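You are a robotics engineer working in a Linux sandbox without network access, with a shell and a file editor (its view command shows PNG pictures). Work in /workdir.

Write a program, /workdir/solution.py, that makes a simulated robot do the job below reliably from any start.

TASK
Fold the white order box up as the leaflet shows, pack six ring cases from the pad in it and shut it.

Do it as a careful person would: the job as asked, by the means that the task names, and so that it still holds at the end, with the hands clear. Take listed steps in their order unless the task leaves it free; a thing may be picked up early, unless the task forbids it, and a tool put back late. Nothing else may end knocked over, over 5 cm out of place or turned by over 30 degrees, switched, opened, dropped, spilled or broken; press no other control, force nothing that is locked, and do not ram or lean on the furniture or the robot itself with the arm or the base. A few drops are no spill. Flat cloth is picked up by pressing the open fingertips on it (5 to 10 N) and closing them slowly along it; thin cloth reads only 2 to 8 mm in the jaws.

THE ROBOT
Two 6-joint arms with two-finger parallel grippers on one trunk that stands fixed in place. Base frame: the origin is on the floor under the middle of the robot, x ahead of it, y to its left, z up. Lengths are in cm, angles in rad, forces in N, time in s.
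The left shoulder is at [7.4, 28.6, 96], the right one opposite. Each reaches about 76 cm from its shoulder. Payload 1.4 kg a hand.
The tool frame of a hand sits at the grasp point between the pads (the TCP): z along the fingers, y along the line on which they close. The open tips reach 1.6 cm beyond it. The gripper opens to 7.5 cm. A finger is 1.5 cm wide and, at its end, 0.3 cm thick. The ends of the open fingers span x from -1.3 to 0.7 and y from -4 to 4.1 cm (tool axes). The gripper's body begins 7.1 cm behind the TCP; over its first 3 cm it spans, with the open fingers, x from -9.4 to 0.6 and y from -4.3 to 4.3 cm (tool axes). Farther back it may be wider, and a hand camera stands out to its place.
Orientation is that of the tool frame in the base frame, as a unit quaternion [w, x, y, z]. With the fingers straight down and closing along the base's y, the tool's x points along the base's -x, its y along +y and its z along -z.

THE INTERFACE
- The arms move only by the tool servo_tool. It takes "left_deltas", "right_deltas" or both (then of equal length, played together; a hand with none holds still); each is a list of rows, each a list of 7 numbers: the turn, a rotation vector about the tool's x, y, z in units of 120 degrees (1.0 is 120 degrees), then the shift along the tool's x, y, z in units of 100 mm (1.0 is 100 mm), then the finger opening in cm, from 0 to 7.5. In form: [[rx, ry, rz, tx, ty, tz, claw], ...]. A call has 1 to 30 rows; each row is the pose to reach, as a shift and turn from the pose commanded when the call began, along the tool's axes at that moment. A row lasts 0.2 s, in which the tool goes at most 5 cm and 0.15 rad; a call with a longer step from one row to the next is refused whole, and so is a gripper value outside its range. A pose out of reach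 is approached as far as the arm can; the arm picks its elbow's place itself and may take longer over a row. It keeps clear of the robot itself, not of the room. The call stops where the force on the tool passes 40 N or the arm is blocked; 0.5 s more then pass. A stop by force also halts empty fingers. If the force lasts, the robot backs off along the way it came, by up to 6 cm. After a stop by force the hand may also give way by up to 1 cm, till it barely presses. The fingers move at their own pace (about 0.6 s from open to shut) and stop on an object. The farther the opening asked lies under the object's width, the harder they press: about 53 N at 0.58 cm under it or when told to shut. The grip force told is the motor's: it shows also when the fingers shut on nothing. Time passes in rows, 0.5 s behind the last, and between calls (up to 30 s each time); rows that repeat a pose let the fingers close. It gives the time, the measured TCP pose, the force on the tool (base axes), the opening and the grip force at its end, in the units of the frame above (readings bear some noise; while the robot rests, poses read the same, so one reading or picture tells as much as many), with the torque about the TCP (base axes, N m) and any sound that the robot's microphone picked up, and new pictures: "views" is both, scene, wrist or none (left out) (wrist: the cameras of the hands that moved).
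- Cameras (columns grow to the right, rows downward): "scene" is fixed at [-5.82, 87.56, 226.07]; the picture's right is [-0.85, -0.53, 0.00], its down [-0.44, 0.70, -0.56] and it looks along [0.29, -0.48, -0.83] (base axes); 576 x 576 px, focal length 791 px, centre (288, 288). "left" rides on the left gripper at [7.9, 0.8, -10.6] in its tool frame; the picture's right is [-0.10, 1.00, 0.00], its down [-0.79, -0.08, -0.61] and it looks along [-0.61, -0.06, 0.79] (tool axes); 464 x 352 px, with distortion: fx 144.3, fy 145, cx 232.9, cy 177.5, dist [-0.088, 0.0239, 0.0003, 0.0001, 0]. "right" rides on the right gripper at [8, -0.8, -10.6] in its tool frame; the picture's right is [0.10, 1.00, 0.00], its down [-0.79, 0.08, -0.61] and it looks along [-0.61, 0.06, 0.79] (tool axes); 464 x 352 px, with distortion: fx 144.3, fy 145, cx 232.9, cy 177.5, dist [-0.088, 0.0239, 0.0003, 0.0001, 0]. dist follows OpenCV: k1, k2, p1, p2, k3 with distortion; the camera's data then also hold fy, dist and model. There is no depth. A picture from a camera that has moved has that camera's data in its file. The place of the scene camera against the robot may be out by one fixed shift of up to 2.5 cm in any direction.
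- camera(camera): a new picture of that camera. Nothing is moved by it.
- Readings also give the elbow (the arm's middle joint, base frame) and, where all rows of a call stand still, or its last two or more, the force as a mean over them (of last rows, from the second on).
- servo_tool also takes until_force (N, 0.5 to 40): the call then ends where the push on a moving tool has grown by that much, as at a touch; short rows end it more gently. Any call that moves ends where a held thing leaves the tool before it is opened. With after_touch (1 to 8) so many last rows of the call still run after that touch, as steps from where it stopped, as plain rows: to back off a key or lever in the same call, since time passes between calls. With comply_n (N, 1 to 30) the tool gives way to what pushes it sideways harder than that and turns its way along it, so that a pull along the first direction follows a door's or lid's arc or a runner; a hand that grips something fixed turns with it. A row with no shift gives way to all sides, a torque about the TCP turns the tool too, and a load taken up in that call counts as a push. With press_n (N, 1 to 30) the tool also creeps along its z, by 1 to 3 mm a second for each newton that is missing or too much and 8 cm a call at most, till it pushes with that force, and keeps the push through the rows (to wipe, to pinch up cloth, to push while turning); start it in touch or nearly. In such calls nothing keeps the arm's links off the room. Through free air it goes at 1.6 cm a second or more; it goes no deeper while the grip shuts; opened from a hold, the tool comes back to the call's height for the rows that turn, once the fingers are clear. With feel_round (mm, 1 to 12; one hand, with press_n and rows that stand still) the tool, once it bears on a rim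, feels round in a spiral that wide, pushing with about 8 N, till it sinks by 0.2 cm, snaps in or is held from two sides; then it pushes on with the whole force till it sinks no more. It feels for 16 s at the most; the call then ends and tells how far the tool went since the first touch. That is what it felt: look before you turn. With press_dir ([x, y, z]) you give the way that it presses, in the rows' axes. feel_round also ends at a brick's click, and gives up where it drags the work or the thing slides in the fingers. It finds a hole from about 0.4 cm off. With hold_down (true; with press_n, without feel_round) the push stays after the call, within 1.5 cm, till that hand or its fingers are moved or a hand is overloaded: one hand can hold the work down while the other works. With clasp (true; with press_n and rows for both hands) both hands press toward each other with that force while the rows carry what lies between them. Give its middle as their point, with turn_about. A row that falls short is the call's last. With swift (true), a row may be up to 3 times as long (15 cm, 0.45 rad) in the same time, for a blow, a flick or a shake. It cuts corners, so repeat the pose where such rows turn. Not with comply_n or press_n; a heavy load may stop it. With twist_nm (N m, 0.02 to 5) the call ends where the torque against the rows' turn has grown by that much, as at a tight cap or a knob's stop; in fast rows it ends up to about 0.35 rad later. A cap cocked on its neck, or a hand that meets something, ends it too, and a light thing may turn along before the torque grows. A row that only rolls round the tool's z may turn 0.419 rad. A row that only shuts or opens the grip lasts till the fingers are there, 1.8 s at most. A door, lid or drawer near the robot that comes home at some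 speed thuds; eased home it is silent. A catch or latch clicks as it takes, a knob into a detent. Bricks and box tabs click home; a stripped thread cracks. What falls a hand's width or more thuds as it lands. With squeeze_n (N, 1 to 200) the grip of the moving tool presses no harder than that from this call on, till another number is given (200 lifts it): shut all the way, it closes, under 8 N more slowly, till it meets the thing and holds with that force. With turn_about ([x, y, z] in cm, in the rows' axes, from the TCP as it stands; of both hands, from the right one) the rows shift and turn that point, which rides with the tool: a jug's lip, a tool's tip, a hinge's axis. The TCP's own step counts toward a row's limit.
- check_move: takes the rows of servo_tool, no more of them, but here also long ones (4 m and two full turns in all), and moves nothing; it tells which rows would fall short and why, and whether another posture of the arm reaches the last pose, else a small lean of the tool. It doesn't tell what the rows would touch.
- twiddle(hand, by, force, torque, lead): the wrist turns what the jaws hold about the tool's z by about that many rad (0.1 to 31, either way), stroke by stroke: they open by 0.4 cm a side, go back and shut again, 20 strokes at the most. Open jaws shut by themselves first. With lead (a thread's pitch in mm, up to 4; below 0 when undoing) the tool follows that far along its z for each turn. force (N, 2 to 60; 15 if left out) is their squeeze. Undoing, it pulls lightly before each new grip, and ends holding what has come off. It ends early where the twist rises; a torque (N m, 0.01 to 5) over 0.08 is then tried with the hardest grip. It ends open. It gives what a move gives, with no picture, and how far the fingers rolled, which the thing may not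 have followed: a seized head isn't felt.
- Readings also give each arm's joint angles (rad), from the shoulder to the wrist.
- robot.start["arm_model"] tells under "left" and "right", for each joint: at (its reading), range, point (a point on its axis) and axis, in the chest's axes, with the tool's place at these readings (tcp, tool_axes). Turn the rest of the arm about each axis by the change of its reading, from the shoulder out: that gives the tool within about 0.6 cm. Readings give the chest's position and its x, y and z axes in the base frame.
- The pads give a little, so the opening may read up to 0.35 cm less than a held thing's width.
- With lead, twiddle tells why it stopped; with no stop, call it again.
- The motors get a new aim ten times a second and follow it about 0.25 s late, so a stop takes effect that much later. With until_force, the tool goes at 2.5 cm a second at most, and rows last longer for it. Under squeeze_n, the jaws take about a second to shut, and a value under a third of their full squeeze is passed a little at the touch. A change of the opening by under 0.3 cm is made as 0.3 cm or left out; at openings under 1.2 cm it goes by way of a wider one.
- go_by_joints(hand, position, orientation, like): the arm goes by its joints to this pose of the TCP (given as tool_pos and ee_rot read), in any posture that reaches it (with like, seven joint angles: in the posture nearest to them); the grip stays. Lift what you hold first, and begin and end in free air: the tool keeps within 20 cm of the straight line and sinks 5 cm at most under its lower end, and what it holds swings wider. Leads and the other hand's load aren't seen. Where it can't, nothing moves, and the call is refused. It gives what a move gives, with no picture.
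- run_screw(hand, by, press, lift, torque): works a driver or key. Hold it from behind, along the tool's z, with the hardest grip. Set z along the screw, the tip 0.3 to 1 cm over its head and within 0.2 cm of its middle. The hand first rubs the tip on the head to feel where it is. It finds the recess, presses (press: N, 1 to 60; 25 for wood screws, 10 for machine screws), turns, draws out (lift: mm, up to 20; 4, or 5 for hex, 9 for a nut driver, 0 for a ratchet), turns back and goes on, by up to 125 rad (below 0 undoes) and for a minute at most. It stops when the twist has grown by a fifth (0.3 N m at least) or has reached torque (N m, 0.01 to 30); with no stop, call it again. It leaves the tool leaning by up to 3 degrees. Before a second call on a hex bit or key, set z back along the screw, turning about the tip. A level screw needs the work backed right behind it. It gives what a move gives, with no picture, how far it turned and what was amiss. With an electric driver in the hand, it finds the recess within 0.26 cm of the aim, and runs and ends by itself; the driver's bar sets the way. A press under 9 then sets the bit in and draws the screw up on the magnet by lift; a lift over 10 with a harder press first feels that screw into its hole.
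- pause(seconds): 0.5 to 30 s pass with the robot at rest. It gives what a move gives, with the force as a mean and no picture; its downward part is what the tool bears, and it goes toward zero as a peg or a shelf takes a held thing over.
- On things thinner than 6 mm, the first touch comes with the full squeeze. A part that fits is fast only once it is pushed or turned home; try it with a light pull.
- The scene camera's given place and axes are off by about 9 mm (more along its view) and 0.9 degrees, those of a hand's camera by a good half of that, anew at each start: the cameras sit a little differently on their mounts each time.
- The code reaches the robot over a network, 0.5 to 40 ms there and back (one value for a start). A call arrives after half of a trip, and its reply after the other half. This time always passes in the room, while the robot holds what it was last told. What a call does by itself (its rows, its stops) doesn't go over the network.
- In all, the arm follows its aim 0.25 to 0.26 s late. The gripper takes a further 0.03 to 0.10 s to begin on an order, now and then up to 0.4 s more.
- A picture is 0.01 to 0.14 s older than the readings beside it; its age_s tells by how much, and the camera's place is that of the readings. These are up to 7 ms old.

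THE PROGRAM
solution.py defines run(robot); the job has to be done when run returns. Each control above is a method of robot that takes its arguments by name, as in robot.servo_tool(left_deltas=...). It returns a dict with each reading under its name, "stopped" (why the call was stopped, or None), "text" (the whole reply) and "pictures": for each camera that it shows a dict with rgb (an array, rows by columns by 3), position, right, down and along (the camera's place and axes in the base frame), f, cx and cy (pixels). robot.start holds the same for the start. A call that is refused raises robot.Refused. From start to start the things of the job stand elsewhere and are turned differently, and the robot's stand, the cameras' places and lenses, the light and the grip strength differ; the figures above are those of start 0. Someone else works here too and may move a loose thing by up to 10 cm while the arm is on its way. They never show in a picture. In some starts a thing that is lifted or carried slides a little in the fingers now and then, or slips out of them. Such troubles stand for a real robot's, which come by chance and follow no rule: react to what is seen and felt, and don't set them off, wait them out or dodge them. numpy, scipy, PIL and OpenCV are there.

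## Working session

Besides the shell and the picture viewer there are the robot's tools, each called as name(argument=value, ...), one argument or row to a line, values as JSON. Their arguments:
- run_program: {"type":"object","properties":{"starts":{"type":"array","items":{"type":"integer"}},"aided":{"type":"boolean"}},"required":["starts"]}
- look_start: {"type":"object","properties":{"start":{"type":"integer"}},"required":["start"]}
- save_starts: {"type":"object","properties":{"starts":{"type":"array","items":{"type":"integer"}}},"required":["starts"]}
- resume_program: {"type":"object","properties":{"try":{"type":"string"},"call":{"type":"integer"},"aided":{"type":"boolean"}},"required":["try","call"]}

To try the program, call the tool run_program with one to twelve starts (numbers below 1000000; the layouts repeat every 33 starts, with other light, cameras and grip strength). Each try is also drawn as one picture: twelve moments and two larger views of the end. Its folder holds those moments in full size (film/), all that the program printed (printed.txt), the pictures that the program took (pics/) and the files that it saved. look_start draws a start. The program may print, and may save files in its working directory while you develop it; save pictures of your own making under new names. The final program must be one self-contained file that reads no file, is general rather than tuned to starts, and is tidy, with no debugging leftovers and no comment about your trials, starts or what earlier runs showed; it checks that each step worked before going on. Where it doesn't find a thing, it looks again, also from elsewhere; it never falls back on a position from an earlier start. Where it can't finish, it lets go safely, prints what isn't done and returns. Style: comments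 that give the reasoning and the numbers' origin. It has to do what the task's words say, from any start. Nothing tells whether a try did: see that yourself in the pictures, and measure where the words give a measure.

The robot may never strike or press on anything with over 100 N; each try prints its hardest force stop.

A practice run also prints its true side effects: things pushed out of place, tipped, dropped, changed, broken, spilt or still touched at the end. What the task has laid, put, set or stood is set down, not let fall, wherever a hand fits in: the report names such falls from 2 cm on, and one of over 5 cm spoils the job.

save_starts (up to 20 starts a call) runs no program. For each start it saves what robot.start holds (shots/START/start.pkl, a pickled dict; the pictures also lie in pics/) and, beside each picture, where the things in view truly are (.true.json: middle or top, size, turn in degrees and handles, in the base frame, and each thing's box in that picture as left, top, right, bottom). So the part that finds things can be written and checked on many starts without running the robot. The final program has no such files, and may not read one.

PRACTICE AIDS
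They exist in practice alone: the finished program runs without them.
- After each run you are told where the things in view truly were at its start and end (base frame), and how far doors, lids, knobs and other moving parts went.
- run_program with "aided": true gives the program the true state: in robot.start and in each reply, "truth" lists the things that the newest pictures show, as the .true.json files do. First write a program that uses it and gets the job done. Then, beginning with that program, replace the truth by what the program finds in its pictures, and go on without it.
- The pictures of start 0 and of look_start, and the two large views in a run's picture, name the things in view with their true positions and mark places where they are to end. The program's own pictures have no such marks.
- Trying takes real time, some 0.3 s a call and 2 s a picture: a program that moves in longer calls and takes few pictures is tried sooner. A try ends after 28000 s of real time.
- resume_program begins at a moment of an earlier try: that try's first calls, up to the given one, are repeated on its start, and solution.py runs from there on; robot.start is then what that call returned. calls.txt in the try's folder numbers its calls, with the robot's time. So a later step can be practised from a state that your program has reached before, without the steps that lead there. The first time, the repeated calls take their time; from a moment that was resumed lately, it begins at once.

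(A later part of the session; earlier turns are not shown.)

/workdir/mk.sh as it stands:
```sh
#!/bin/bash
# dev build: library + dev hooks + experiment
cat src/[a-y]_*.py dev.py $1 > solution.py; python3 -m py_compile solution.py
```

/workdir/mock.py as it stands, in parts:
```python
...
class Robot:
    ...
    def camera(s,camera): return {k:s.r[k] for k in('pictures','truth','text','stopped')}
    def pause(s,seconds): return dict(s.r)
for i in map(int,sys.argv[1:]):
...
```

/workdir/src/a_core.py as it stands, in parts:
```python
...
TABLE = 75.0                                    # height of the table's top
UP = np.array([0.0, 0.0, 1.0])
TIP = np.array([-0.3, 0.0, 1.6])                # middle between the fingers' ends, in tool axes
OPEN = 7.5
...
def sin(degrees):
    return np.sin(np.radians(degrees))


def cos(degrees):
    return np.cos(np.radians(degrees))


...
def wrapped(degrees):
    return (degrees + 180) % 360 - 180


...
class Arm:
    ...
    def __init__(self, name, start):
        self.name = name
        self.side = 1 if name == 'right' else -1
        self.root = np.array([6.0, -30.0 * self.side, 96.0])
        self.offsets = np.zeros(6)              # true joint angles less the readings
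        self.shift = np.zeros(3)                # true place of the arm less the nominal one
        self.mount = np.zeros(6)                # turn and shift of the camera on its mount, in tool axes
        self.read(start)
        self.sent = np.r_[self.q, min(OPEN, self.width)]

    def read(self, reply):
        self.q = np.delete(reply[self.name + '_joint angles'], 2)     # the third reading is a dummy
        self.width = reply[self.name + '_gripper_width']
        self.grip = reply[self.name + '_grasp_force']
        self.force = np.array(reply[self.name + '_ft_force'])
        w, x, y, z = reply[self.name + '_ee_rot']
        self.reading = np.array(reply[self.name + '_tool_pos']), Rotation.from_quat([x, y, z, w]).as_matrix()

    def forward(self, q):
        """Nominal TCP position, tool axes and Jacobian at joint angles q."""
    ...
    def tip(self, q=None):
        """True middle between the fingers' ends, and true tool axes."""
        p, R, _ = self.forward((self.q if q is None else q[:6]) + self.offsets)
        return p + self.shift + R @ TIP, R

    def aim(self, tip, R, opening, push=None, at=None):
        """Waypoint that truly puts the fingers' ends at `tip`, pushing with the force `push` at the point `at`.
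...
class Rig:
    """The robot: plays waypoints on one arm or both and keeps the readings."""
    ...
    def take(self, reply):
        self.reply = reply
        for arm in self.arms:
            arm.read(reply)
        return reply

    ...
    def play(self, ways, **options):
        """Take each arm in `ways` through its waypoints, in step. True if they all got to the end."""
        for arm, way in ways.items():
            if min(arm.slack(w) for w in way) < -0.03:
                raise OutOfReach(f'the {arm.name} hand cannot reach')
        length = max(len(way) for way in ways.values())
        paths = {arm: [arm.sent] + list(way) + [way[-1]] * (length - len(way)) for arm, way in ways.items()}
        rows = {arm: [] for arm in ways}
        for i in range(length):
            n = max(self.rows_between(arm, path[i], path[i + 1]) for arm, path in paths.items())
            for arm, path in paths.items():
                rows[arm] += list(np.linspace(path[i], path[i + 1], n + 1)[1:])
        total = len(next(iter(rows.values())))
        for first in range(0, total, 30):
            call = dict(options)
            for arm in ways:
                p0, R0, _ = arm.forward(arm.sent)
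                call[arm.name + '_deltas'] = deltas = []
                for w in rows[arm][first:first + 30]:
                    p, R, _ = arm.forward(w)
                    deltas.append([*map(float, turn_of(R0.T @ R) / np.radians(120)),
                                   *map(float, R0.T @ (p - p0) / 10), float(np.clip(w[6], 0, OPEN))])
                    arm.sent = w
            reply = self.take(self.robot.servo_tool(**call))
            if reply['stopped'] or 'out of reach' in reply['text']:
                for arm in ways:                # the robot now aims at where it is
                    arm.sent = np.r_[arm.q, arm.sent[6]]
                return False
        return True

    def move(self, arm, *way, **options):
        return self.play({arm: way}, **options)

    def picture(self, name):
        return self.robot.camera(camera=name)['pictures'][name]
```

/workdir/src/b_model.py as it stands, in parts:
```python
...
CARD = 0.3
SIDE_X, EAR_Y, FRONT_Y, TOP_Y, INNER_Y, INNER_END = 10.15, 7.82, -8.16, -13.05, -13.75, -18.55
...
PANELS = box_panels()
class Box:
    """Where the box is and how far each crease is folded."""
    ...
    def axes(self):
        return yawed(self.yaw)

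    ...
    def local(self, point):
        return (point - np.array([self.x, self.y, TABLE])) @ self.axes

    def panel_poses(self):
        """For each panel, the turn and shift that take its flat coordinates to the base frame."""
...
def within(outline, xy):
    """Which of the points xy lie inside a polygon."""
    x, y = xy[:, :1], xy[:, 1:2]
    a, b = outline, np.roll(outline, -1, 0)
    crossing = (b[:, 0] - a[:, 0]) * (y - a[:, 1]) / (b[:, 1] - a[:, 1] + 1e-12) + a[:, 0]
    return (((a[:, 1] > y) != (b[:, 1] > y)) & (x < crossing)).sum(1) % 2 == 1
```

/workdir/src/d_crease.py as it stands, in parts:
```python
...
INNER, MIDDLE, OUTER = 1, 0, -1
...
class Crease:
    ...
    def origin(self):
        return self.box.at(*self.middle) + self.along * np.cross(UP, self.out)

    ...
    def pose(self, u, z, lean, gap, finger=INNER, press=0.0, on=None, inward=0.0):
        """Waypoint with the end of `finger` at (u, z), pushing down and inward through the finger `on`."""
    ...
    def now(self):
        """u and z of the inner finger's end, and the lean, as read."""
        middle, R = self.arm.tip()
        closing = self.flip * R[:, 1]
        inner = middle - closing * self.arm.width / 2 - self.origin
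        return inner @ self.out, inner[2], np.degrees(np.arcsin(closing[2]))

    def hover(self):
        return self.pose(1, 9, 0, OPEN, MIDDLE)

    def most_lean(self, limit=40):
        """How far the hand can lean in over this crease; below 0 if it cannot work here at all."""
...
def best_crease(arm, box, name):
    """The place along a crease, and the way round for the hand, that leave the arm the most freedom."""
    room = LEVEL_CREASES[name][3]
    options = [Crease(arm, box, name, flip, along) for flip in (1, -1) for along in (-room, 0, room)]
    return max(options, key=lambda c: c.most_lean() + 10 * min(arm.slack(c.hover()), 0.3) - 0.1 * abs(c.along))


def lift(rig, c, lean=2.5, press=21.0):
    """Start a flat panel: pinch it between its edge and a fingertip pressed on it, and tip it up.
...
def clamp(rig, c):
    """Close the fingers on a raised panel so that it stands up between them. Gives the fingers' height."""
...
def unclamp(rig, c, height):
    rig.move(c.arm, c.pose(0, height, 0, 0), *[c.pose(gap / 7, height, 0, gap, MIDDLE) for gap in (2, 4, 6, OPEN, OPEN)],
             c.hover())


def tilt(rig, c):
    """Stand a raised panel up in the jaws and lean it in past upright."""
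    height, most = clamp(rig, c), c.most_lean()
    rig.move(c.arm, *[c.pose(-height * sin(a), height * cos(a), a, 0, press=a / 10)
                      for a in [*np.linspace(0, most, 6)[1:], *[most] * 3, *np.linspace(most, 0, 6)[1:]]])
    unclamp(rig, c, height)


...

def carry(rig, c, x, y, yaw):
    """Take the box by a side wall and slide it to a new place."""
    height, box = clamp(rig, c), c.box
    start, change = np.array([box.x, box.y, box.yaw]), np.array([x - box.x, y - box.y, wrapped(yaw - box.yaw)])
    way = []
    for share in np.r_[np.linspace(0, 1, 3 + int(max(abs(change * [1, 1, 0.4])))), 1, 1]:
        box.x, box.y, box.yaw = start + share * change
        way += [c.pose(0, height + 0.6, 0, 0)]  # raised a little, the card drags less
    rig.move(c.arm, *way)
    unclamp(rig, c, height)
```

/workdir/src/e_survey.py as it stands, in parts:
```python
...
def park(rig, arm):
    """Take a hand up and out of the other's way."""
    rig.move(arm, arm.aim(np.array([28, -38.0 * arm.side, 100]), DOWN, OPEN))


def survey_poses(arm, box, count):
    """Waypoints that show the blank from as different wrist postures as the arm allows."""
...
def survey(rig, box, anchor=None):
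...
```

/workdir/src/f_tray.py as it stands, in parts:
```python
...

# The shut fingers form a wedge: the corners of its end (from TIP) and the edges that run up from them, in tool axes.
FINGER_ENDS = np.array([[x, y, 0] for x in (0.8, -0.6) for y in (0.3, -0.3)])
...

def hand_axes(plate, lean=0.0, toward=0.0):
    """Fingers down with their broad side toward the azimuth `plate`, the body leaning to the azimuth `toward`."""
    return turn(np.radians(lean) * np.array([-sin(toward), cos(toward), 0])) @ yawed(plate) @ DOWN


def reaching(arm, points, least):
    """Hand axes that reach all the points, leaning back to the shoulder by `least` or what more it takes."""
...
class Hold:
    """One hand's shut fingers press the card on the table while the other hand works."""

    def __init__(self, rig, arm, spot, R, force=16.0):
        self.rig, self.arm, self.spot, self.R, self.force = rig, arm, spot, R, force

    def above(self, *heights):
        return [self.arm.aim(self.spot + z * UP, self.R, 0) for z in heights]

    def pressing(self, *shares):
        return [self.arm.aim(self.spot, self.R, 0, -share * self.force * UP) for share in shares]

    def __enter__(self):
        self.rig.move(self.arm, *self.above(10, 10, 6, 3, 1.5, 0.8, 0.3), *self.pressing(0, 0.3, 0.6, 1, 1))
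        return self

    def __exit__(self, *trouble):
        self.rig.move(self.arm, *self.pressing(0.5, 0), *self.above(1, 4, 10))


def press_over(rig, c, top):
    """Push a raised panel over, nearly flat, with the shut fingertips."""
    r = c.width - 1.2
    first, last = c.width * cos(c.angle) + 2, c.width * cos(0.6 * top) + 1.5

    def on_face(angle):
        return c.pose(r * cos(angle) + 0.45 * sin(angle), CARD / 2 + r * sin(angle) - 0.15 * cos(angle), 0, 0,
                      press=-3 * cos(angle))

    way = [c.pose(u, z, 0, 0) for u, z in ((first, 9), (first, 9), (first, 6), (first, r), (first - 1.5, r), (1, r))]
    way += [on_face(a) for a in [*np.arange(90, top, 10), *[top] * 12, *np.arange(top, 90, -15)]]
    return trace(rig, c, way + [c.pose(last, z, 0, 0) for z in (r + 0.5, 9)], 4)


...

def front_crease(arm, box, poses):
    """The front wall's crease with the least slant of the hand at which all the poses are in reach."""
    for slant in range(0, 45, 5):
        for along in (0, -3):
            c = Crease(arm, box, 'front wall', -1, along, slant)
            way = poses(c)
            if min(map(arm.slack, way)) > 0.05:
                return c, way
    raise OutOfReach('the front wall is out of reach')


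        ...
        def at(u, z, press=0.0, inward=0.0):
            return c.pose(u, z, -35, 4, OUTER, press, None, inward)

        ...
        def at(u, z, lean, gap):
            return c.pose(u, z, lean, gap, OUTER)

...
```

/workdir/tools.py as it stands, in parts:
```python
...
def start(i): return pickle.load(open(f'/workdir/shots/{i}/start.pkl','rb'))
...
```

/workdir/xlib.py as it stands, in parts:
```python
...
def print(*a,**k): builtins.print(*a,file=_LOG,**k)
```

```bash
cd /workdir
python3 - <<'EOF'
s=open('src/a_core.py').read()
s=s.replace("""        self.sent = np.r_[self.q, min(OPEN, self.width)]
""","""        self.sent = np.r_[self.q, min(OPEN, self.width)]      # the waypoint that the robot aims at
        self.lost = False                       # whether a stop has left that aim in doubt
""")
s=s.replace("""                for arm in ways:                # the robot now aims at where it is
                    arm.sent = np.r_[arm.q, arm.sent[6]]
""","""                for arm in ways:                # the robot now aims at about where it is
                    arm.sent, arm.lost = np.r_[arm.q, arm.sent[6]], True
""")
s=s.replace("""    def picture(self, name):""","""    def fly(self, arm, *way):
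        \"\"\"A move that ends in free air. Rows are relative, so an aim that is in doubt is set anew there.\"\"\"
        self.move(arm, *way)
        if arm.lost or abs(arm.q - way[-1][:6]).max() > 0.05:
            p, R, _ = arm.forward(way[-1])
            x, y, z, w = Rotation.from_matrix(R).as_quat()
            before = arm.q - way[-1][:6]
            self.take(self.robot.go_by_joints(hand=arm.name, position=p.tolist(), orientation=[w, x, y, z],
                                              like=np.insert(way[-1][:6], 2, 0).tolist()))
            log('   resync', arm.name, before.round(3), (arm.q - way[-1][:6]).round(3), self.reply['t'])
            arm.sent, arm.lost = np.r_[way[-1][:6], arm.sent[6]], False

    def picture(self, name):""")
open('src/a_core.py','w').write(s)

s=open('src/f_tray.py').read()
a=s.index('# The shut fingers form'); b=s.index('def hand_axes')
s=s[:a]+'''# Points on the four edges of the wedge that the shut fingers form, from TIP in tool axes.
WEDGE = np.array([[x, y * (0.3 + 0.27 * h), -h] for h in np.arange(0, 3, 0.1) for x in (0.8, -0.6 - 1.1 * h)
                  for y in (1, -1)])


'''+s[b:]
a=s.index('def press_over'); b=s.index('def front_crease')
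s=s[:a]+'''def sweep(rig, arm, box, name, spot, top):
    """Push a raised panel round to the angle `top` with the shut fingertips, at its point `spot`.

    A crease creeps toward 0.6 of the angle at which it is held, so the hand waits there.
    """
    angles = np.r_[np.arange(box.angles[name] - 20, top, 10), [top] * 12, np.linspace(top, 0.6 * top - 15, 6)]
    poses = [Box(box.x, box.y, box.yaw, box.angles | {name: a}).panel_poses()[name] for a in angles]
    R = reaching(arm, [face @ [*spot, -1] + t + z * UP for face, t in poses for z in (0, 7)], 25)
    path = []
    for face, t in poses:
        wedge = WEDGE @ R.T @ face + [*spot, 0]
        path += [face @ [*spot, -wedge[within(PANELS[name][3], wedge), 2].max()] + t]
    path = [path[0] * [1, 1, 0] + (TABLE + z) * UP for z in (10, 10, 6)] + path
    path += [path[-1] * [1, 1, 0] + (TABLE + z) * UP for z in (6, 10)]
    rig.fly(arm, arm.aim(path[0], R, 0))
    return trace2(rig, arm, box, [arm.aim(p, R, 0) for p in path[1:]], 6)


def fold_ear(rig, arm, box, name, top=150):
    return sweep(rig, arm, box, name, np.sign(PANELS[name][3][0]) * [SIDE_X + 3.2, EAR_Y + 3.4], top)


def fold_side(rig, arm, box, name, top=150):
    return sweep(rig, arm, box, name, (np.sign(PANELS[name][1][0]) * (SIDE_X + 3.6), 1), top)


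'''+s[b:]
s=s.replace("""        self.rig.move(self.arm, *self.above(10, 10, 6,""","""        self.rig.fly(self.arm, *self.above(10))
        self.rig.move(self.arm, *self.above(6,""")
s=s.replace("self.rig.move(self.arm, *self.pressing(0.5, 0)","self.rig.fly(self.arm, *self.pressing(0.5, 0)")
open('src/f_tray.py','w').write(s)
s=open('src/e_survey.py').read()
s=s.replace("    rig.move(arm, arm.aim(np.array([28,","    rig.fly(arm, arm.aim(np.array([28,")
open('src/e_survey.py','w').write(s)
s=open('mock.py').read()
s=s.replace("    def pause(","""    def go_by_joints(s,hand,position,orientation,like):
        a=s.arm[hand]; a.q=np.delete(like,2); s.r[hand+'_joint angles']=list(like); return dict(s.r)
    def check_move(s,**k): return dict(s.r)
    def pause(""")
open('mock.py','w').write(s)
EOF
cat > dev.py <<'EOF'


# ---- dev hooks
import pickle, os, glob
np.set_printoptions(precision=2, suppress=True, linewidth=200)
_LOG = open('log.txt', 'w', buffering=1)
def log(*a): print(*[round(float(v), 2) if isinstance(v, (float, np.floating)) else v for v in a], file=_LOG)
def true_box(rig, box=None, reply=None):
    box = box or Box(0, 0, 0)
    for t in (reply or rig.reply).get('truth', []):
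        n = t['name']
        if n == 'white order box':
            box.x, box.y, box.yaw = *t['centre'][:2], t['yaw']
        elif n.startswith('white order box ') and 'now' in t:
            box.angles[n[16:]] = t['now']
    return box
def brief(box): return ' '.join('%s=%.0f' % (''.join(w[0] for w in n.split()), a) for n, a in box.angles.items() if abs(a) > 1.5)
def show(rig, box, tag=''):
    names = [t['name'][16:] for t in rig.reply.get('truth', [])]
    miss = [''.join(w[0] for w in n.split()) for n in PANELS if n not in names and n != 'floor']
    log(tag, 't', rig.reply['t'], 'box', box.x, box.y, box.yaw, brief(box), '?' + ','.join(miss) if miss else '')
def sync(rig, box, tag=''):
    true_box(rig, box); show(rig, box, tag)
DATA = []
def dev_look(rig, box, arm, tag=''):
    r = rig.robot.camera(camera=arm.name); pic = r['pictures'][arm.name]
    true_box(rig, box); rig.reply = {**rig.reply, 'truth': r['truth']}; true_box(rig, box)
    DATA.append((tag, arm.name, {k: v for k, v in rig.reply.items() if k not in ('text', 'pictures')}, pic, dict(box.angles), (box.x, box.y, box.yaw)))
    pickle.dump(DATA, open('data.pkl', 'wb'))
    show(rig, box, tag)
EDGES = {(51.7,14.9):35,(43.7,18.3):20,(48.9,20.7):30,(53.7,19.2):30,(47.7,14.3):30,(42.0,21.0):25,(43.8,23.0):20,(41.9,16.0):30,(38.3,5.5):25,(41.2,10.5):25,(49.3,23.0):35,(46.7,11.7):25,(51.4,8.5):30,(49.3,8.0):25,(47.5,34.2):30,(47.4,26.8):30,(43.8,14.2):30,(51.0,13.5):30,(46.9,17.0):30,(38.9,27.6):20,(44.5,17.7):30,(45.3,12.1):30,(36.9,17.6):20,(42.6,5.2):25,(32.6,19.7):20,(41.2,8.0):25,(45.1,12.9):25,(48.9,23.2):35,(47.5,6.0):30,(50.3,25.1):35,(46.6,16.0):30,(40.8,15.2):25,(39.9,22.5):25}
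def dev_pad(reply):
    C = np.array([t['centre'][:2] for t in reply['truth'] if t['name'] == 'ring case'])
    m = C.mean(0); v = np.linalg.svd(C - m)[2]
    return np.array([m + a * 12.5 * v[0] + b * 7.8 * v[1] for a, b in ((1, 1), (1, -1), (-1, -1), (-1, 1))])
def state_key(rig):
    return '%.2f_%.2f' % tuple(rig.robot.start['pictures']['scene']['position'][:2])
def save_state(rig, **more):
    pickle.dump((state_key(rig), [(a.offsets, a.shift, a.mount) for a in rig.arms], more), open('state.pkl', 'wb'))
def load_state(rig, run=None):
    for f in ['/workdir/runs/%s/state.pkl' % run] if run else sorted(glob.glob('/workdir/runs/*/state.pkl'))[::-1]:
        try: k, arms, *more = pickle.load(open(f, 'rb'))
        except Exception: continue
        if run or k == state_key(rig):
            for a, v in zip(rig.arms, arms): a.offsets, a.shift, a.mount = v
            log('state from', f)
            return more[0] if more else {}
    log('no state')
TRACE = [False]
def trace2(rig, arm, box, way, n=1, c=None, **k):
    for i in range(0, len(way), n if TRACE[0] else len(way)):
        ok = rig.move(arm, *way[i:i + (n if TRACE[0] else len(way))], **k)
        if TRACE[0] or not ok:
            b = true_box(rig, Box(box.x, box.y, box.yaw, box.angles))
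            ch = Box(0, 0, 0, {k: v for k, v in b.angles.items() if abs(v - box.angles[k]) > 1.5})
            log('    ', (np.array(c.now()) if c else box.local(arm.tip()[0])).round(1), 'w', arm.width, 'g', arm.grip, 'F', arm.force.round(0), brief(ch), 'mv', (b.at(0, 0) - box.at(0, 0))[:2].round(1), b.yaw - box.yaw, '' if ok else rig.reply['text'][:200], 'CLICK' * ('click' in rig.reply['text']))
        if not ok: return False
    return True
def trace(rig, c, way, n=1, **k): return trace2(rig, c.arm, c.box, way, n, c, **k)
def dev_resume(rig, box, run):
    more = load_state(rig, run)
    for arm in rig.arms: arm.lost = True; rig.fly(arm, arm.sent)
    sync(rig, box, 'resume')
    return more
def pad_limit(pad, x, half=15.5, room=4):
    P = np.concatenate([np.linspace(a, b, 30) for a, b in zip(pad, np.roll(pad, -1, 0))])
    P = P[abs(P[:, 0] - x) < half]
    return P[:, 1].max() + 18.85 + room if len(P) else -99
def overview(rig, box, arm):
    """one picture of the whole blank, so that the truth lists all panels"""
    rig.fly(arm, survey_poses(arm, box, 1)[0]); dev_look(rig, box, arm, 'overview')
def raise_panel(rig, box, name):
    arm = rig.left
    for attempt in range(6):
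        c = best_crease(arm, box, name); rig.fly(arm, c.hover()); dev_look(rig, box, arm, name)
        if c.angle > 40: return
        lift(rig, c) if c.angle < 5 else unclamp(rig, c, clamp(rig, c))
def move_box(rig, box, x, y, yaw=0):
    arm = rig.left
    for attempt in range(5):
        if abs(box.x - x) < 2.2 and abs(box.y - y) < 1.2 and abs(wrapped(box.yaw - yaw)) < 4: return
        cs = [best_crease(arm, box, n) for n in ('left side', 'right side')]
        c = max(cs, key=lambda c: (c.most_lean() > 20 or (c.angle > 5 and c.most_lean() >= 0), c.origin[0] > 28, c.angle))
        rig.fly(arm, c.hover())
        dev_look(rig, box, arm, 'move by %s to %.1f %.1f' % (c.name, x, y))
        if c.angle < 5: lift(rig, c)
        else: carry(rig, c, x, y, yaw)
        sync(rig, box, 'moved')
EOF
cat > exp20.py <<'EOF'

def run(robot):
    rig = Rig(robot); box = true_box(rig); L, R = rig.left, rig.right
    edge = EDGES.get((box.x, box.y), 30); pad = dev_pad(robot.start)
    if load_state(rig) is None: survey(rig, box, np.array([box.x, box.y, box.yaw]))
    save_state(rig, edge=edge, pad=pad)
    park(rig, L); overview(rig, box, R); park(rig, R)
    x = max(41.5, edge + 11.5); y = max(14, pad_limit(pad, 41.5), pad_limit(pad, x))
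    move_box(rig, box, x, y)
    raise_panel(rig, box, 'left side')
    move_box(rig, box, 41.5, y)
    raise_panel(rig, box, 'right side')
    spot = box.at(-4, -16.5, CARD)
    with Hold(rig, R, spot, reaching(R, [spot, spot + 10 * UP], 30), 20):
        sync(rig, box, 'held')
        TRACE[0] = True
        for name in ('right side', 'left side'):
            fold_side(rig, L, box, name); dev_look(rig, box, L, name)
        for name in ('left back ear', 'right back ear', 'right front ear'):
            fold_ear(rig, L, box, name); dev_look(rig, box, L, name)
        park(rig, L)
    park(rig, R)
    with Hold(rig, L, box.at(0, 18, CARD), hand_axes(box.yaw - 90, 15, box.yaw + 90)):
        fold_ear(rig, R, box, 'left front ear'); dev_look(rig, box, L, name)
        park(rig, R)
    sync(rig, box, 'end')
EOF
./mk.sh exp20.py; POSE=40.5,14.2,-4,80 python3 mock.py 0; POSE=41.5,28,0,80 python3 mock.py 6
```

```text
0 calls 124 t 253.2
6 calls 148 t 307.2
```

run_program(
  starts=[0],
  aided=true,
)

```text
start 0: the program crashed; ended at 125 s after 65 calls; force stops 2, the hardest at 40 N; side effects: none; picture: runs/048_start0/film.png
truly, at the start (base frame, cm): white order box middle [51.7, 14.9, 75.1], turned 22.0 degrees; ring case middle [52.5, -34.9, 76.9], turned 126.0 degrees; white order box inside top [51.6, 15.0, 75.3], turned 22.0 degrees; ring case middle [59.1, -29.5, 76.9], turned 134.0 degrees; ring case middle [65.6, -24.1, 76.9], turned 132.0 degrees; ring case middle [60.5, -17.9, 76.9], turned 125.0 degrees; ring case middle [47.4, -28.7, 76.9], turned 133.0 degrees; ring case middle [54.0, -23.3, 76.9], turned 130.0 degrees; white order box left side middle [40.0, 10.2, 75.1], turned to 0.0 degrees (shut 90.0, open 0.0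); white order box left back ear middle [36.0, 20.0, 75.1], turned to 0.0 degrees (shut 90.0, open 0.0); white order box left front ear middle [44.0, 0.2, 75.1], turned to -0.0 degrees (shut 90.0, open 0.0); white order box left lid wing middle [33.1, 30.1, 75.1], turned to 0.0 degrees (shut 90.0, open 0.0); white order box front wall middle [55.6, 5.0, 75.1], turned to -0.0 degrees (shut 90.0, open 0.0); white order box back wall middle [47.7, 24.7, 75.1], turned to -0.0 degrees (shut 90.0, open 0.0); pink mould half middle [47.5, -45.0, 75.8], turned -84.0 degrees; white order box wall top middle [56.7, 2.4, 75.1], turned to 0.0 degrees (shut 90.0, open 0.0)
truly, at the end (base frame, cm): white order box middle [4.2, 34.5, 5.5], turned -169.0 degrees; ring case middle [52.5, -34.9, 76.9], turned 126.0 degrees; white order box inside top [4.2, 34.7, 5.3], turned -169.0 degrees; ring case middle [59.1, -29.5, 76.9], turned 134.0 degrees; ring case middle [65.6, -24.1, 76.9], turned 132.0 degrees; ring case middle [60.5, -17.9, 76.9], turned 125.0 degrees; ring case middle [47.4, -28.7, 76.9], turned 133.0 degrees; ring case middle [54.0, -23.3, 76.9], turned 130.0 degrees; pad middle [56.5, -26.4, 75.3], turned 129.0 degrees
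truly, parts that move: white order box left side turns from 90 (shut) to 0 (open) degrees: 0 at the start, 0 to 87 on the way, 48.7 at the end; white order box left back ear turns from 90 (shut) to 0 (open) degrees: 0 at the start, 0 to 0.6 on the way, 0.5 at the end; white order box left front ear turns from 90 (shut) to 0 (open) degrees: -0 at the start, -0 to -0 on the way, -0 at the end; white order box left lid wing turns from 90 (shut) to 0 (open) degrees: 0 at the start, 0 to 0.1 on the way, 0.1 at the end; white order box front wall turns from 90 (shut) to 0 (open) degrees: -0 at the start, -0 to 0.7 on the way, 0.1 at the end; white order box back wall turns from 90 (shut) to 0 (open) degrees: -0 at the start, -0.3 to 0.3 on the way, -0 at the end; white order box wall top turns from 90 (shut) to 0 (open) degrees: 0 at the start, 0 to 0.1 on the way, 0 at the end; white order box lid flap turns from 90 (shut) to 0 (open) degrees: 0 at the start, 0 to 0 on the way, 0 at the end
Traceback (most recent call last):
  File "solution.py", line 904, in run
    fold_side(rig, L, box, name); dev_look(rig, box, L, name)
    ~~~~~~~~~^^^^^^^^^^^^^^^^^^^
  File "solution.py", line 750, in fold_side
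    return sweep(rig, arm, box, name, (np.sign(PANELS[name][1][0]) * (SIDE_X + 3.6), 1), top)
  File "solution.py", line 741, in sweep
    rig.fly(arm, arm.aim(path[0], R, 0))
    ~~~~~~~^^^^^^^^^^^^^^^^^^^^^^^^^^^^^
  File "solution.py", line 222, in fly
    self.take(self.robot.go_by_joints(hand=arm.name, position=p.tolist(), orientation=[w, x, y, z],
              ~~~~~~~~~~~~~~~~~~~~~~~^^^^^^^^^^^^^^^^^^^^^^^^^^^^^^^^^^^^^^^^^^^^^^^^^^^^^^^^^^^^^^
Refused: it found no way there; nothing moved
```

```bash
cd /workdir && cat runs/048_start0/log.txt | cut -c1-200
```

```text
state from /workdir/runs/043_start0/state.pkl
overview t 4.6 box 51.7 14.9 22.0  ?bw,l,rs,rfe,rbe,rlw
move by left side to 46.5 14.0 t 9.5 box 51.7 14.9 22.0  ?iw,lf,rs,rfe,rbe,rlw
  lift g 14.0 -0.04 -2.15
moved t 17.3 box 51.9 15.0 22.0 ls=12 ?iw,lf,rs,rfe,rbe,rlw
move by left side to 46.5 14.0 t 18.1 box 51.9 15.0 22.0 ls=12 ?iw,lf,rs,rfe,rbe,rlw
moved t 28.8 box 49.6 14.4 1.0 ls=32 ?iw,lf,rs,rfe,rbe,rlw
move by left side to 46.5 14.0 t 34.0 box 49.6 14.4 1.0 ls=32 ?iw,lf,rs,rfe,rbe,rlw
moved t 43.6 box 48.7 14.1 -1.0 ls=46 ?iw,lf,rs,rfe,rbe,rlw
move by left side to 46.5 14.0 t 44.5 box 48.7 14.1 -1.0 ls=46 ?iw,lf,rs,rfe,rbe,rlw
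moved t 53.1 box 48.1 14.0 -1.0 ls=48 ?iw,lf,rs,rfe,rbe,rlw
left side t 54.0 box 48.1 14.0 -1.0 ls=48 ?iw,lf,rs,rfe,rbe,rlw
move by left side to 41.5 14.0 t 54.8 box 48.1 14.0 -1.0 ls=48 ?iw,lf,rs,rfe,rbe,rlw
moved t 64.3 box 43.0 14.1 -1.0 ls=49 ?iw,lf,rs,rfe,rbe,rlw
right side t 69.6 box 43.0 14.1 -1.0 ls=49 ?l,lf,ls,lfe,lbe,llw
  lift g 12.7 0.13 -1.76
right side t 79.0 box 42.4 14.1 -1.0 ls=49 ?l,lf,ls,lfe,lbe,llw
   resync left [-0.    0.01  0.01 -0.01 -0.01  0.  ] [-0.  0.  0. -0. -0.  0.] 84.9
right side t 84.9 box 41.8 14.2 -2.0 ls=49 ?l,lf,ls,lfe,lbe,llw
  lift g 8.7 -0.02 -2.33
right side t 94.0 box 41.2 14.3 -2.0 ls=49 rs=9 ?l,lf,ls,lfe,lbe,llw
right side t 102.4 box 38.2 15.0 -5.0 ls=49 rs=9 ?l,lf,ls,lfe,lbe,llw
right side t 111.3 box 35.6 15.8 -8.0 ls=49 rs=42 ?l,lf,ls,lfe,lbe,llw
held t 116.4 box 34.6 15.3 -9.0 ls=49 rs=42 ?l,lf,ls,lbe,llw,rlw
     [16.4  0.7  0.8] w 0.0 g 0.0 F [ 0. -0. -0.] rs=32 mv [-0.7  0.2] -1.0 t: 120.6
left_tool_pos: [49.76, 12.89, 78.22]
left_ee_rot: [0.289, 0.17, 0.941, -0.056]
left_ft_force: [0.5, -0.1, -0.4]
left_ft_torque: [0.04, -0.06, 0.0]
left_gripper_width: 0.0
left_grasp_force: 0. 
right side t 120.6 box 33.9 15.5 -10.0 ls=49 rs=32 ?l,lf,ls,lbe,llw,rlw
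   resync right [-0.01  0.01  0.    0.   -0.   -0.01] [-0.    0.01  0.    0.   -0.   -0.  ] 125.4
```

```bash
cd /workdir
python3 - <<'EOF'
s=open('src/d_crease.py').read()
a=s.index('def tilt('); b=s.index('def carry')
open('old/tilt_overbend.py','w').write(s[a:b])
s=s[:a]+'''def push_over(rig, c, top):
    """With the card held by the other hand, carry a started panel's edge up on the outer pad and push it over.

    A crease creeps toward 0.6 of the angle at which it is held, so the hand waits at the angle `top`.
    """
    L, start = c.width, c.angle
    first_bite = min(L * sin(start), 1.3)       # of the finger below the edge

    def at(u, z, angle=0, press=0.0):
        return c.pose(u, z, -4, np.interp(angle, (30, 120), (6, 3.5)), OUTER, press)

    def pushing(angle):
        if angle > 90:
            r = L - 1.3
            return at(r * cos(angle) + CARD / 2 * sin(angle), r * sin(angle) + CARD / 2 * (1 - cos(angle)), angle,
                      -3 * cos(angle))
        # Friction lifts a low edge, so the pad aims a little inside it and does not slide on it.
        overlap, bite = np.interp(angle, (20, 60), (0.7, 0)), np.interp(angle, (40, 80), (first_bite, 1.3))
        return at(L * cos(angle) + CARD / 2 - overlap, L * sin(angle) + CARD / 2 - bite, angle)

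    edge, low = L * cos(start), L * sin(start) + CARD / 2 - first_bite
    way = [at(edge + 1.2, low + z) for z in (4, 2, 1, 0.3, 0)] + [at(edge + u, low, press=3 * (low < 0.3)) for u in (1.2, 0.3)]
    way += [pushing(a) for a in [start, *np.arange(start, top, 7), *[top] * 12, *np.arange(top, 90, -15)]]
    way += [at(L * cos(0.6 * top) + 1.3, z, 100) for z in (L - 1, 6.5)] + [c.hover()]
    return trace(rig, c, way, 4)


'''+s[b:]
open('src/d_crease.py','w').write(s)
s=open('src/f_tray.py').read()
a=s.index('def fold_side'); b=s.index('def front_crease')
s=s[:a]+s[b:]
s=s.replace("force=16.0","force=25.0").replace("*self.pressing(0, 0.3, 0.6, 1, 1)","*self.pressing(0, 0.2, 0.4, 0.6, 0.8, 1, 1)")
open('src/f_tray.py','w').write(s)
s=open('dev.py').read()
s=s.replace("'' if ok else rig.reply['text'][:200]","'' if ok else why(rig)")
s+='''def why(rig):
    return ' | '.join(l for l in rig.reply['text'].split('\\n') if not l.startswith(('t:', 'left', 'right', 'chest', 'truth')))[:300]
'''
open('dev.py','w').write(s)
s=open('src/a_core.py').read()
s=s.replace("""                for arm in ways:                # the robot now""","""                log('   STOP', why(self))
                for arm in ways:                # the robot now""")
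open('src/a_core.py','w').write(s)
EOF
cat > exp20.py <<'EOF'

def fold_level(rig, box, name, goal, top):
    arm = rig.left
    for attempt in range(6):
        c = best_crease(arm, box, name); rig.fly(arm, c.hover()); dev_look(rig, box, arm, '%s %d %d' % (name, c.flip, c.along))
        if c.angle > goal: return
        lift(rig, c) if c.angle < 5 else push_over(rig, c, top)

def run(robot):
    rig = Rig(robot); box = true_box(rig); L, R = rig.left, rig.right
    edge = EDGES.get((box.x, box.y), 30); pad = dev_pad(robot.start)
    if load_state(rig) is None: survey(rig, box, np.array([box.x, box.y, box.yaw]))
    save_state(rig, edge=edge, pad=pad)
    park(rig, R)
    x = max(39, edge + 6); y = max(14, pad_limit(pad, x))
    move_box(rig, box, x, y)
    spot = box.at(max(-4, edge + 3 - box.x), -16, CARD)
    with Hold(rig, R, spot, reaching(R, [spot, spot + 10 * UP], 30)):
        sync(rig, box, 'held')
        TRACE[0] = True
        for name in ('right side', 'left side'):
            fold_level(rig, box, name, 78, 148)
        for name in ('left back ear', 'right back ear', 'right front ear'):
            fold_ear(rig, L, box, name); dev_look(rig, box, L, name)
        park(rig, L)
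    park(rig, R)
    with Hold(rig, L, box.at(0, 18, CARD), hand_axes(box.yaw - 90, 15, box.yaw + 90)):
        fold_ear(rig, R, box, 'left front ear'); dev_look(rig, box, R, name)
        park(rig, R)
    sync(rig, box, 'end')
EOF
./mk.sh exp20.py; POSE=40.5,14.2,-4,60 python3 mock.py 0; POSE=39.5,28,0,60 python3 mock.py 6
```

```text
0 calls 152 t 262.4Traceback (most recent call last):
  File "/workdir/mock.py", line 39, in <module>
    R=Robot(i); S.run(R); print(i,'calls',R.calls,'t',R.r['t'])
                ~~~~~^^^
  File "/workdir/solution.py", line 904, in run
    with Hold(rig, L, box.at(0, 18, CARD), hand_axes(box.yaw - 90, 15, box.yaw + 90)):
         ~~~~^^^^^^^^^^^^^^^^^^^^^^^^^^^^^^^^^^^^^^^^^^^^^^^^^^^^^^^^^^^^^^^^^^^^^^^^
  File "/workdir/solution.py", line 712, in __enter__
    self.rig.fly(self.arm, *self.above(10))
    ~~~~~~~~~~~~^^^^^^^^^^^^^^^^^^^^^^^^^^^
  File "/workdir/solution.py", line 218, in fly
    self.move(arm, *way)
    ~~~~~~~~~^^^^^^^^^^^
  File "/workdir/solution.py", line 214, in move
    return self.play({arm: way}, **options)
           ~~~~~~~~~^^^^^^^^^^^^^^^^^^^^^^^
  File "/workdir/solution.py", line 186, in play
    raise OutOfReach(f'the {arm.name} hand cannot reach')
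sol.OutOfReach: the left hand cannot reach
```

run_program(
  starts=[0],
  aided=true,
)

```text
start 0: the program crashed; ended at 197 s after 129 calls; force stops 0; side effects: none; picture: runs/049_start0/film.png
truly, at the start (base frame, cm): white order box middle [51.7, 14.9, 75.1], turned 22.0 degrees; ring case middle [52.5, -34.9, 76.9], turned 126.0 degrees; white order box inside top [51.6, 15.0, 75.3], turned 22.0 degrees; ring case middle [59.1, -29.5, 76.9], turned 134.0 degrees; ring case middle [65.6, -24.1, 76.9], turned 132.0 degrees; ring case middle [60.5, -17.9, 76.9], turned 125.0 degrees; ring case middle [47.4, -28.7, 76.9], turned 133.0 degrees; ring case middle [54.0, -23.3, 76.9], turned 130.0 degrees; white order box left side middle [40.0, 10.2, 75.1], turned to 0.0 degrees (shut 90.0, open 0.0); white order box left back ear middle [36.0, 20.0, 75.1], turned to 0.0 degrees (shut 90.0, open 0.0); white order box left front ear middle [44.0, 0.2, 75.1], turned to -0.0 degrees (shut 90.0, open 0.0); white order box left lid wing middle [33.1, 30.1, 75.1], turned to 0.0 degrees (shut 90.0, open 0.0); white order box front wall middle [55.6, 5.0, 75.1], turned to -0.0 degrees (shut 90.0, open 0.0); white order box back wall middle [47.7, 24.7, 75.1], turned to -0.0 degrees (shut 90.0, open 0.0); pink mould half middle [47.5, -45.0, 75.8], turned -84.0 degrees; white order box wall top middle [56.7, 2.4, 75.1], turned to 0.0 degrees (shut 90.0, open 0.0)
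truly, at the end (base frame, cm): white order box middle [43.1, 14.4, 75.2], turned 1.0 degrees; ring case middle [52.5, -34.9, 76.9], turned 126.0 degrees; white order box inside top [43.1, 14.6, 75.3], turned 1.0 degrees; ring case middle [59.1, -29.5, 76.9], turned 134.0 degrees; ring case middle [65.6, -24.1, 76.9], turned 132.0 degrees; ring case middle [60.5, -17.9, 76.9], turned 125.0 degrees; ring case middle [54.0, -23.3, 76.9], turned 130.0 degrees; white order box left back ear middle [31.3, 24.8, 77.1], turned to 0.3 degrees (shut 90.0, open 0.0); white order box inner wall middle [43.3, -1.8, 75.1], turned to 0.5 degrees (shut 90.0, open 0.0); white order box wall top middle [43.3, 1.0, 75.2], turned to -0.2 degrees (shut 90.0, open 0.0); white order box left front ear middle [31.6, 3.5, 77.1], turned to -0.1 degrees (shut 90.0, open 0.0); white order box front wall middle [43.2, 3.8, 75.2], turned to -0.4 degrees (shut 90.0, open 0.0); white order box left side middle [31.4, 14.2, 77.1], turned to 52.7 degrees (shut 90.0, open 0.0); white order box left lid wing middle [31.1, 35.2, 75.1], turned to -0.0 degrees (shut 90.0, open 0.0); white order box back wall middle [42.9, 25.0, 75.2], turned to 0.0 degrees (shut 90.0, open 0.0); white order box right front ear middle [55.8, 3.8, 75.2], turned to 1.0 degrees (shut 90.0, open 0.0)
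truly, parts that move: white order box left side turns from 90 (shut) to 0 (open) degrees: 0 at the start, 0 to 91.2 on the way, 52.7 at the end; white order box left back ear turns from 90 (shut) to 0 (open) degrees: 0 at the start, 0 to 0.4 on the way, 0.3 at the end; white order box left front ear turns from 90 (shut) to 0 (open) degrees: -0 at the start, -0.1 to -0 on the way, -0.1 at the end; white order box left lid wing turns from 90 (shut) to 0 (open) degrees: 0 at the start, 0 to 0 on the way, -0 at the end; white order box front wall turns from 90 (shut) to 0 (open) degrees: -0 at the start, -0.5 to 0.2 on the way, -0.4 at the end; white order box back wall turns from 90 (shut) to 0 (open) degrees: -0 at the start, -1.6 to 0.3 on the way, 0 at the end; white order box wall top turns from 90 (shut) to 0 (open) degrees: 0 at the start, -0.4 to 0.7 on the way, -0.2 at the end; white order box lid turns from 90 (shut) to 0 (open) degrees: -0 at the start, -0.3 to -0 on the way, 0 at the end
Traceback (most recent call last):
  File "solution.py", line 901, in run
    fold_ear(rig, L, box, name); dev_look(rig, box, L, name)
    ~~~~~~~~^^^^^^^^^^^^^^^^^^^
  File "solution.py", line 739, in fold_ear
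    return sweep(rig, arm, box, name, np.sign(PANELS[name][3][0]) * [SIDE_X + 3.2, EAR_Y + 3.4], top)
  File "solution.py", line 734, in sweep
    rig.fly(arm, arm.aim(path[0], R, 0))
    ~~~~~~~^^^^^^^^^^^^^^^^^^^^^^^^^^^^^
  File "solution.py", line 223, in fly
    self.take(self.robot.go_by_joints(hand=arm.name, position=p.tolist(), orientation=[w, x, y, z],
              ~~~~~~~~~~~~~~~~~~~~~~~^^^^^^^^^^^^^^^^^^^^^^^^^^^^^^^^^^^^^^^^^^^^^^^^^^^^^^^^^^^^^^
Refused: it found no way there; nothing moved
```

```bash
cd /workdir && cat runs/049_start0/log.txt | cut -c1-260
```

```text
state from /workdir/runs/048_start0/state.pkl
move by left side to 41.0 14.0 t 3.5 box 51.7 14.9 22.0  ?iw,lf,rs,rfe,rbe,rlw
  lift g 13.5 0.08 -2.15
moved t 11.4 box 51.9 14.9 22.0 ls=12 ?iw,lf,rs,rfe,rbe,rlw
move by left side to 41.0 14.0 t 12.2 box 51.9 14.9 22.0 ls=12 ?iw,lf,rs,rfe,rbe,rlw
moved t 23.3 box 44.2 14.7 1.0 ls=36 ?iw,lf,rs,rfe,rbe,rlw
move by left side to 41.0 14.0 t 24.4 box 44.2 14.7 1.0 ls=36 ?l,lf,rs,rfe,rbe,rlw
moved t 33.2 box 43.1 14.4 1.0 ls=47 ?l,lf,rs,rfe,rbe,rlw
held t 38.9 box 43.1 14.4 1.0 ls=47 ?l,lf,llw,rs,rbe,rlw
right side 1 0 t 40.9 box 43.1 14.4 1.0 ls=47 ?l,lf,ls,lbe,llw,rlw
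  lift g 0.2 0.34 -1.31
right side 1 0 t 50.2 box 43.1 14.4 1.0 ls=47 ?l,lf,ls,lbe,llw,rlw
  lift g 2.2 0.51 -1.2
right side 1 0 t 59.5 box 43.0 14.4 1.0 ls=47 ?l,lf,ls,lbe,llw,rlw
  lift g 2.6 0.25 -1.12
right side 1 0 t 68.7 box 43.0 14.4 1.0 ls=47 ?l,lf,ls,lbe,llw,rlw
  lift g 0.4 0.4 -1.19
right side 1 0 t 78.0 box 42.9 14.4 1.0 ls=47 ?l,lf,ls,lbe,llw,rlw
  lift g 0.1 0.44 -1.29
right side 1 0 t 87.3 box 42.9 14.4 1.0 ls=47 ?l,lf,ls,lbe,llw,rlw
  lift g 0.1 0.26 -1.4
left side -1 0 t 97.5 box 42.8 14.4 1.0 ls=46 ?l,lf,llw,rs,rbe,rlw
     [-1.4  3.3 -3.9] w 5.99 g 0.0 F [ 1. -0.  0.]  mv [0. 0.] 0.0  
     [-2.2  2.8 -3.9] w 5.59 g 0.0 F [-1.  1.  0.]  mv [0.1 0. ] 0.0  
     [-2.2  3.5 -3.1] w 5.0 g 0.2 F [-1.  0. -0.] ls=54 mv [0.1 0. ] 0.0  
     [-2.7  3.8 -0.6] w 4.14 g 1.4 F [-3. -2.  2.] ls=71 mv [0.1 0. ] 0.0  
     [-3.2  3.1  0.1] w 3.59 g 0.8 F [-4. -0.  0.] ls=84 mv [0.1 0. ] 0.0  
     [-3.6  1.8  1.7] w 3.59 g 1.2 F [-6.  1.  3.] ls=88 mv [0.1 0. ] 0.0  
     [-3.6  1.8  1.7] w 3.59 g 2.1 F [-5. -0.  2.] ls=88 mv [0.1 0. ] 0.0  
     [-3.6  1.8  1.7] w 3.59 g 2.4 F [-5.  1.  2.] ls=88 mv [0.1 0. ] 0.0  
     [-3.6  1.8  1.7] w 3.59 g 1.7 F [-4.  0.  2.] ls=88 mv [0.1 0. ] 0.0  
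     [-1.9  4.  -1.8] w 4.0 g 0.2 F [ 0. -1. -1.] bw=-2 ls=64 mv [0.1 0. ] 0.0  
     [-2.7  8.7  0.4] w 7.47 g 0.0 F [-1.  1. -1.] ls=50 mv [0.1 0. ] 0.0  
left side -1 0 t 113.0 box 42.9 14.4 1.0 ls=50 ?l,lf,llw,rs,rbe,rlw
     [-1.6  3.5 -3.9] w 5.99 g 0.2 F [ 0. -0.  0.]  mv [0. 0.] 0.0  
     [-2.2  3.1 -4. ] w 5.48 g 0.1 F [-1.  1.  0.]  mv [0. 0.] 0.0  
     [-2.3  3.6 -2.7] w 4.88 g 0.1 F [-2. -0. -0.] ls=59 mv [0. 0.] 0.0  
     [-2.9  3.7 -1. ] w 4.03 g 1.2 F [-2.  0.  2.] ls=76 mv [0. 0.] 0.0  
     [-3.3  2.9  0.1] w 3.48 g 1.2 F [-4.  1.  1.] ls=87 mv [0. 0.] 0.0  
     [-3.5  1.9  1.5] w 3.51 g 1.8 F [-4. -1.  2.] ls=91 mv [0. 0.] 0.0  
     [-3.6  1.9  1.5] w 3.51 g 1.9 F [-4.  1.  2.] ls=91 mv [0. 0.] 0.0  
     [-3.6  1.9  1.5] w 3.51 g 1.9 F [-5. -1.  1.] ls=91 mv [0. 0.] 0.0  
     [-3.4  2.1  1.3] w 3.48 g 1.2 F [-1. -2. -2.] ls=88 mv [0. 0.] 0.0  
     [-2.2  6.4 -2.8] w 4.0 g 0.0 F [-0.  0. -1.] ls=52 mv [0. 0.] 0.0  
     [-2.6  8.8  0.2] w 7.47 g 0.0 F [-2.  2. -1.] ls=52 mv [0. 0.] 0.0  
left side -1 0 t 128.6 box 42.9 14.4 1.0 ls=52 ?l,lf,llw,rs,rbe,rlw
     [-1.8  3.6 -3.8] w 5.99 g 0.0 F [-1.  2.  1.]  mv [0. 0.] 0.0  
     [-2.1  3.1 -3.9] w 5.4 g 0.0 F [-1.  0.  1.]  mv [0. 0.] 0.0  
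     [-2.6  3.7 -2.7] w 4.81 g 0.8 F [-2. -1. -0.] ls=62 mv [0. 0.] 0.0  
     [-3.1  3.8 -1.5] w 3.96 g 1.1 F [-3. -1.  2.] ls=78 mv [0. 0.] 0.0  
     [-3.4  2.8  0.3] w 3.4 g 1.5 F [-4.  0.  1.] ls=89 mv [0. 0.] 0.0  
     [-3.5  1.8  1.5] w 3.4 g 2.1 F [-5.  0.  2.] ls=91 mv [0. 0.] 0.0  
     [-3.5  1.8  1.5] w 3.4 g 2.2 F [-5. -0.  2.] ls=91 mv [0. 0.] 0.0  
     [-3.5  1.8  1.5] w 3.4 g 2.0 F [-6. -0.  2.] ls=91 mv [0. 0.] 0.0  
     [-3.3  2.   1.5] w 3.4 g 1.0 F [-1. -2. -1.] ls=89 mv [0.1 0. ] 0.0  
     [-2.2  6.7 -2.9] w 4.0 g 0.1 F [ 0. -0. -2.]  mv [0.1 0. ] 0.0  
     [-2.6  8.7  0.4] w 7.51 g 0.2 F [ 0. -0. -0.]  mv [0.1 0. ] 0.0  
left side -1 0 t 145.5 box 43.0 14.4 1.0 ls=52 ?l,lf,llw,rs,rbe,rlw
     [-1.7  3.7 -4. ] w 5.99 g 0.1 F [1. 0. 2.]  mv [0. 0.] 0.0  
     [-2.1  3.3 -4. ] w 5.4 g 0.2 F [-0.  0.  1.]  mv [0. 0.] 0.0  
     [-2.4  3.8 -2.8] w 4.81 g 0.7 F [-3.  0. -2.] ls=60 mv [0. 0.] 0.0  
     [-3.   3.8 -1.1] w 4.0 g 1.3 F [-5.  1.  1.] ls=78 mv [0. 0.] 0.0  
     [-3.5  2.8 -0. ] w 3.48 g 1.3 F [-2. -1.  1.] ls=90 mv [0. 0.] 0.0  
     [-3.5  1.9  1.5] w 3.48 g 1.6 F [-6.  0.  2.] ls=91 mv [0. 0.] 0.0  
     [-3.6  1.9  1.4] w 3.48 g 2.5 F [-5.  0.  2.] ls=91 mv [0. 0.] 0.0  
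     [-3.6  1.9  1.4] w 3.48 g 2.0 F [-4. -0.  2.] ls=91 mv [0. 0.] 0.0  
     [-3.4  2.   1.5] w 3.48 g 1.3 F [-2. -2. -2.] ls=89 mv [0. 0.] 0.0  
     [-2.3  6.3 -2.9] w 3.96 g 0.0 F [-0. -1. -2.]  mv [0. 0.] 0.0  
     [-2.7  8.7  0.2] w 7.47 g 0.0 F [-0.  1. -0.]  mv [0. 0.] 0.0  
left side -1 0 t 161.5 box 43.0 14.4 1.0 ls=53 ?l,lf,llw,rs,rbe,rlw
     [-1.8  3.7 -4. ] w 5.96 g 0.0 F [ 0. -1.  0.]  mv [0. 0.] 0.0  
     [-2.   3.2 -4. ] w 5.37 g 0.0 F [-2.  2.  1.]  mv [0. 0.] 0.0  
     [-2.5  3.8 -3. ] w 4.77 g 0.7 F [-1.  0. -0.] ls=62 mv [0. 0.] 0.0  
     [-3.   3.8 -1.4] w 3.92 g 0.8 F [-4.  0.  1.] ls=78 mv [0. 0.] 0.0  
     [-3.7  2.8 -0.3] w 3.66 g 1.3 F [-4. -1.  2.] ls=90 mv [0. 0.] 0.0  
     [-3.7  1.7  1.3] w 3.66 g 1.6 F [-4. -0.  2.] ls=90 mv [0. 0.] 0.0  
     [-3.7  1.7  1.4] w 3.66 g 1.9 F [-5.  1.  2.] ls=90 mv [0. 0.] 0.0  
     [-3.7  1.7  1.4] w 3.66 g 2.5 F [-6.  1.  2.] ls=90 mv [0. 0.] 0.0  
     [-3.6  2.1  1.2] w 3.66 g 1.1 F [ 1. -3. -3.] ls=88 mv [0. 0.] 0.0  
     [-2.2  6.4 -2.8] w 3.96 g 0.0 F [ 1. -0. -2.]  mv [0. 0.] 0.0  
     [-2.6  8.7  0.2] w 7.47 g 0.1 F [-1.  1. -1.]  mv [0. 0.] 0.0  
left side -1 0 t 177.3 box 43.0 14.4 1.0 ls=53 ?l,lf,llw,rs,rbe,rlw
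     [-1.8  3.6 -4. ] w 5.96 g 0.1 F [ 0. -0.  2.]  mv [0. 0.] 0.0  
     [-2.1  3.1 -3.9] w 5.37 g 0.0 F [-2.  2. -0.]  mv [0. 0.] 0.0  
     [-2.5  3.8 -2.8] w 4.77 g 0.5 F [-4.  2. -0.] ls=61 mv [0. 0.] 0.0  
     [-3.   3.7 -1.1] w 3.92 g 1.0 F [-1.  1.  0.] ls=78 mv [0. 0.] 0.0  
     [-3.6  2.8 -0.1] w 3.63 g 1.1 F [-4. -0.  2.] ls=88 mv [0. 0.] 0.0  
     [-3.7  1.8  1.1] w 3.66 g 2.0 F [-4.  0.  1.] ls=90 mv [0. 0.] 0.0  
     [-3.7  1.8  1.1] w 3.66 g 1.5 F [-4.  1.  2.] ls=90 mv [0. 0.] 0.0  
     [-3.7  1.8  1.2] w 3.66 g 1.8 F [-5. -0.  2.] ls=90 mv [0. 0.] 0.0  
     [-3.6  2.1  1.1] w 3.66 g 1.3 F [-0. -1. -2.] ls=88 mv [0.1 0. ] 0.0  
     [-2.1  6.5 -2.9] w 3.92 g 0.1 F [ 0.  0. -1.]  mv [0.1 0. ] 0.0  
     [-2.7  8.9  0.2] w 7.51 g 0.2 F [ 1. -1. -2.]  mv [0.1 0. ] 0.0  
   STOP 
```

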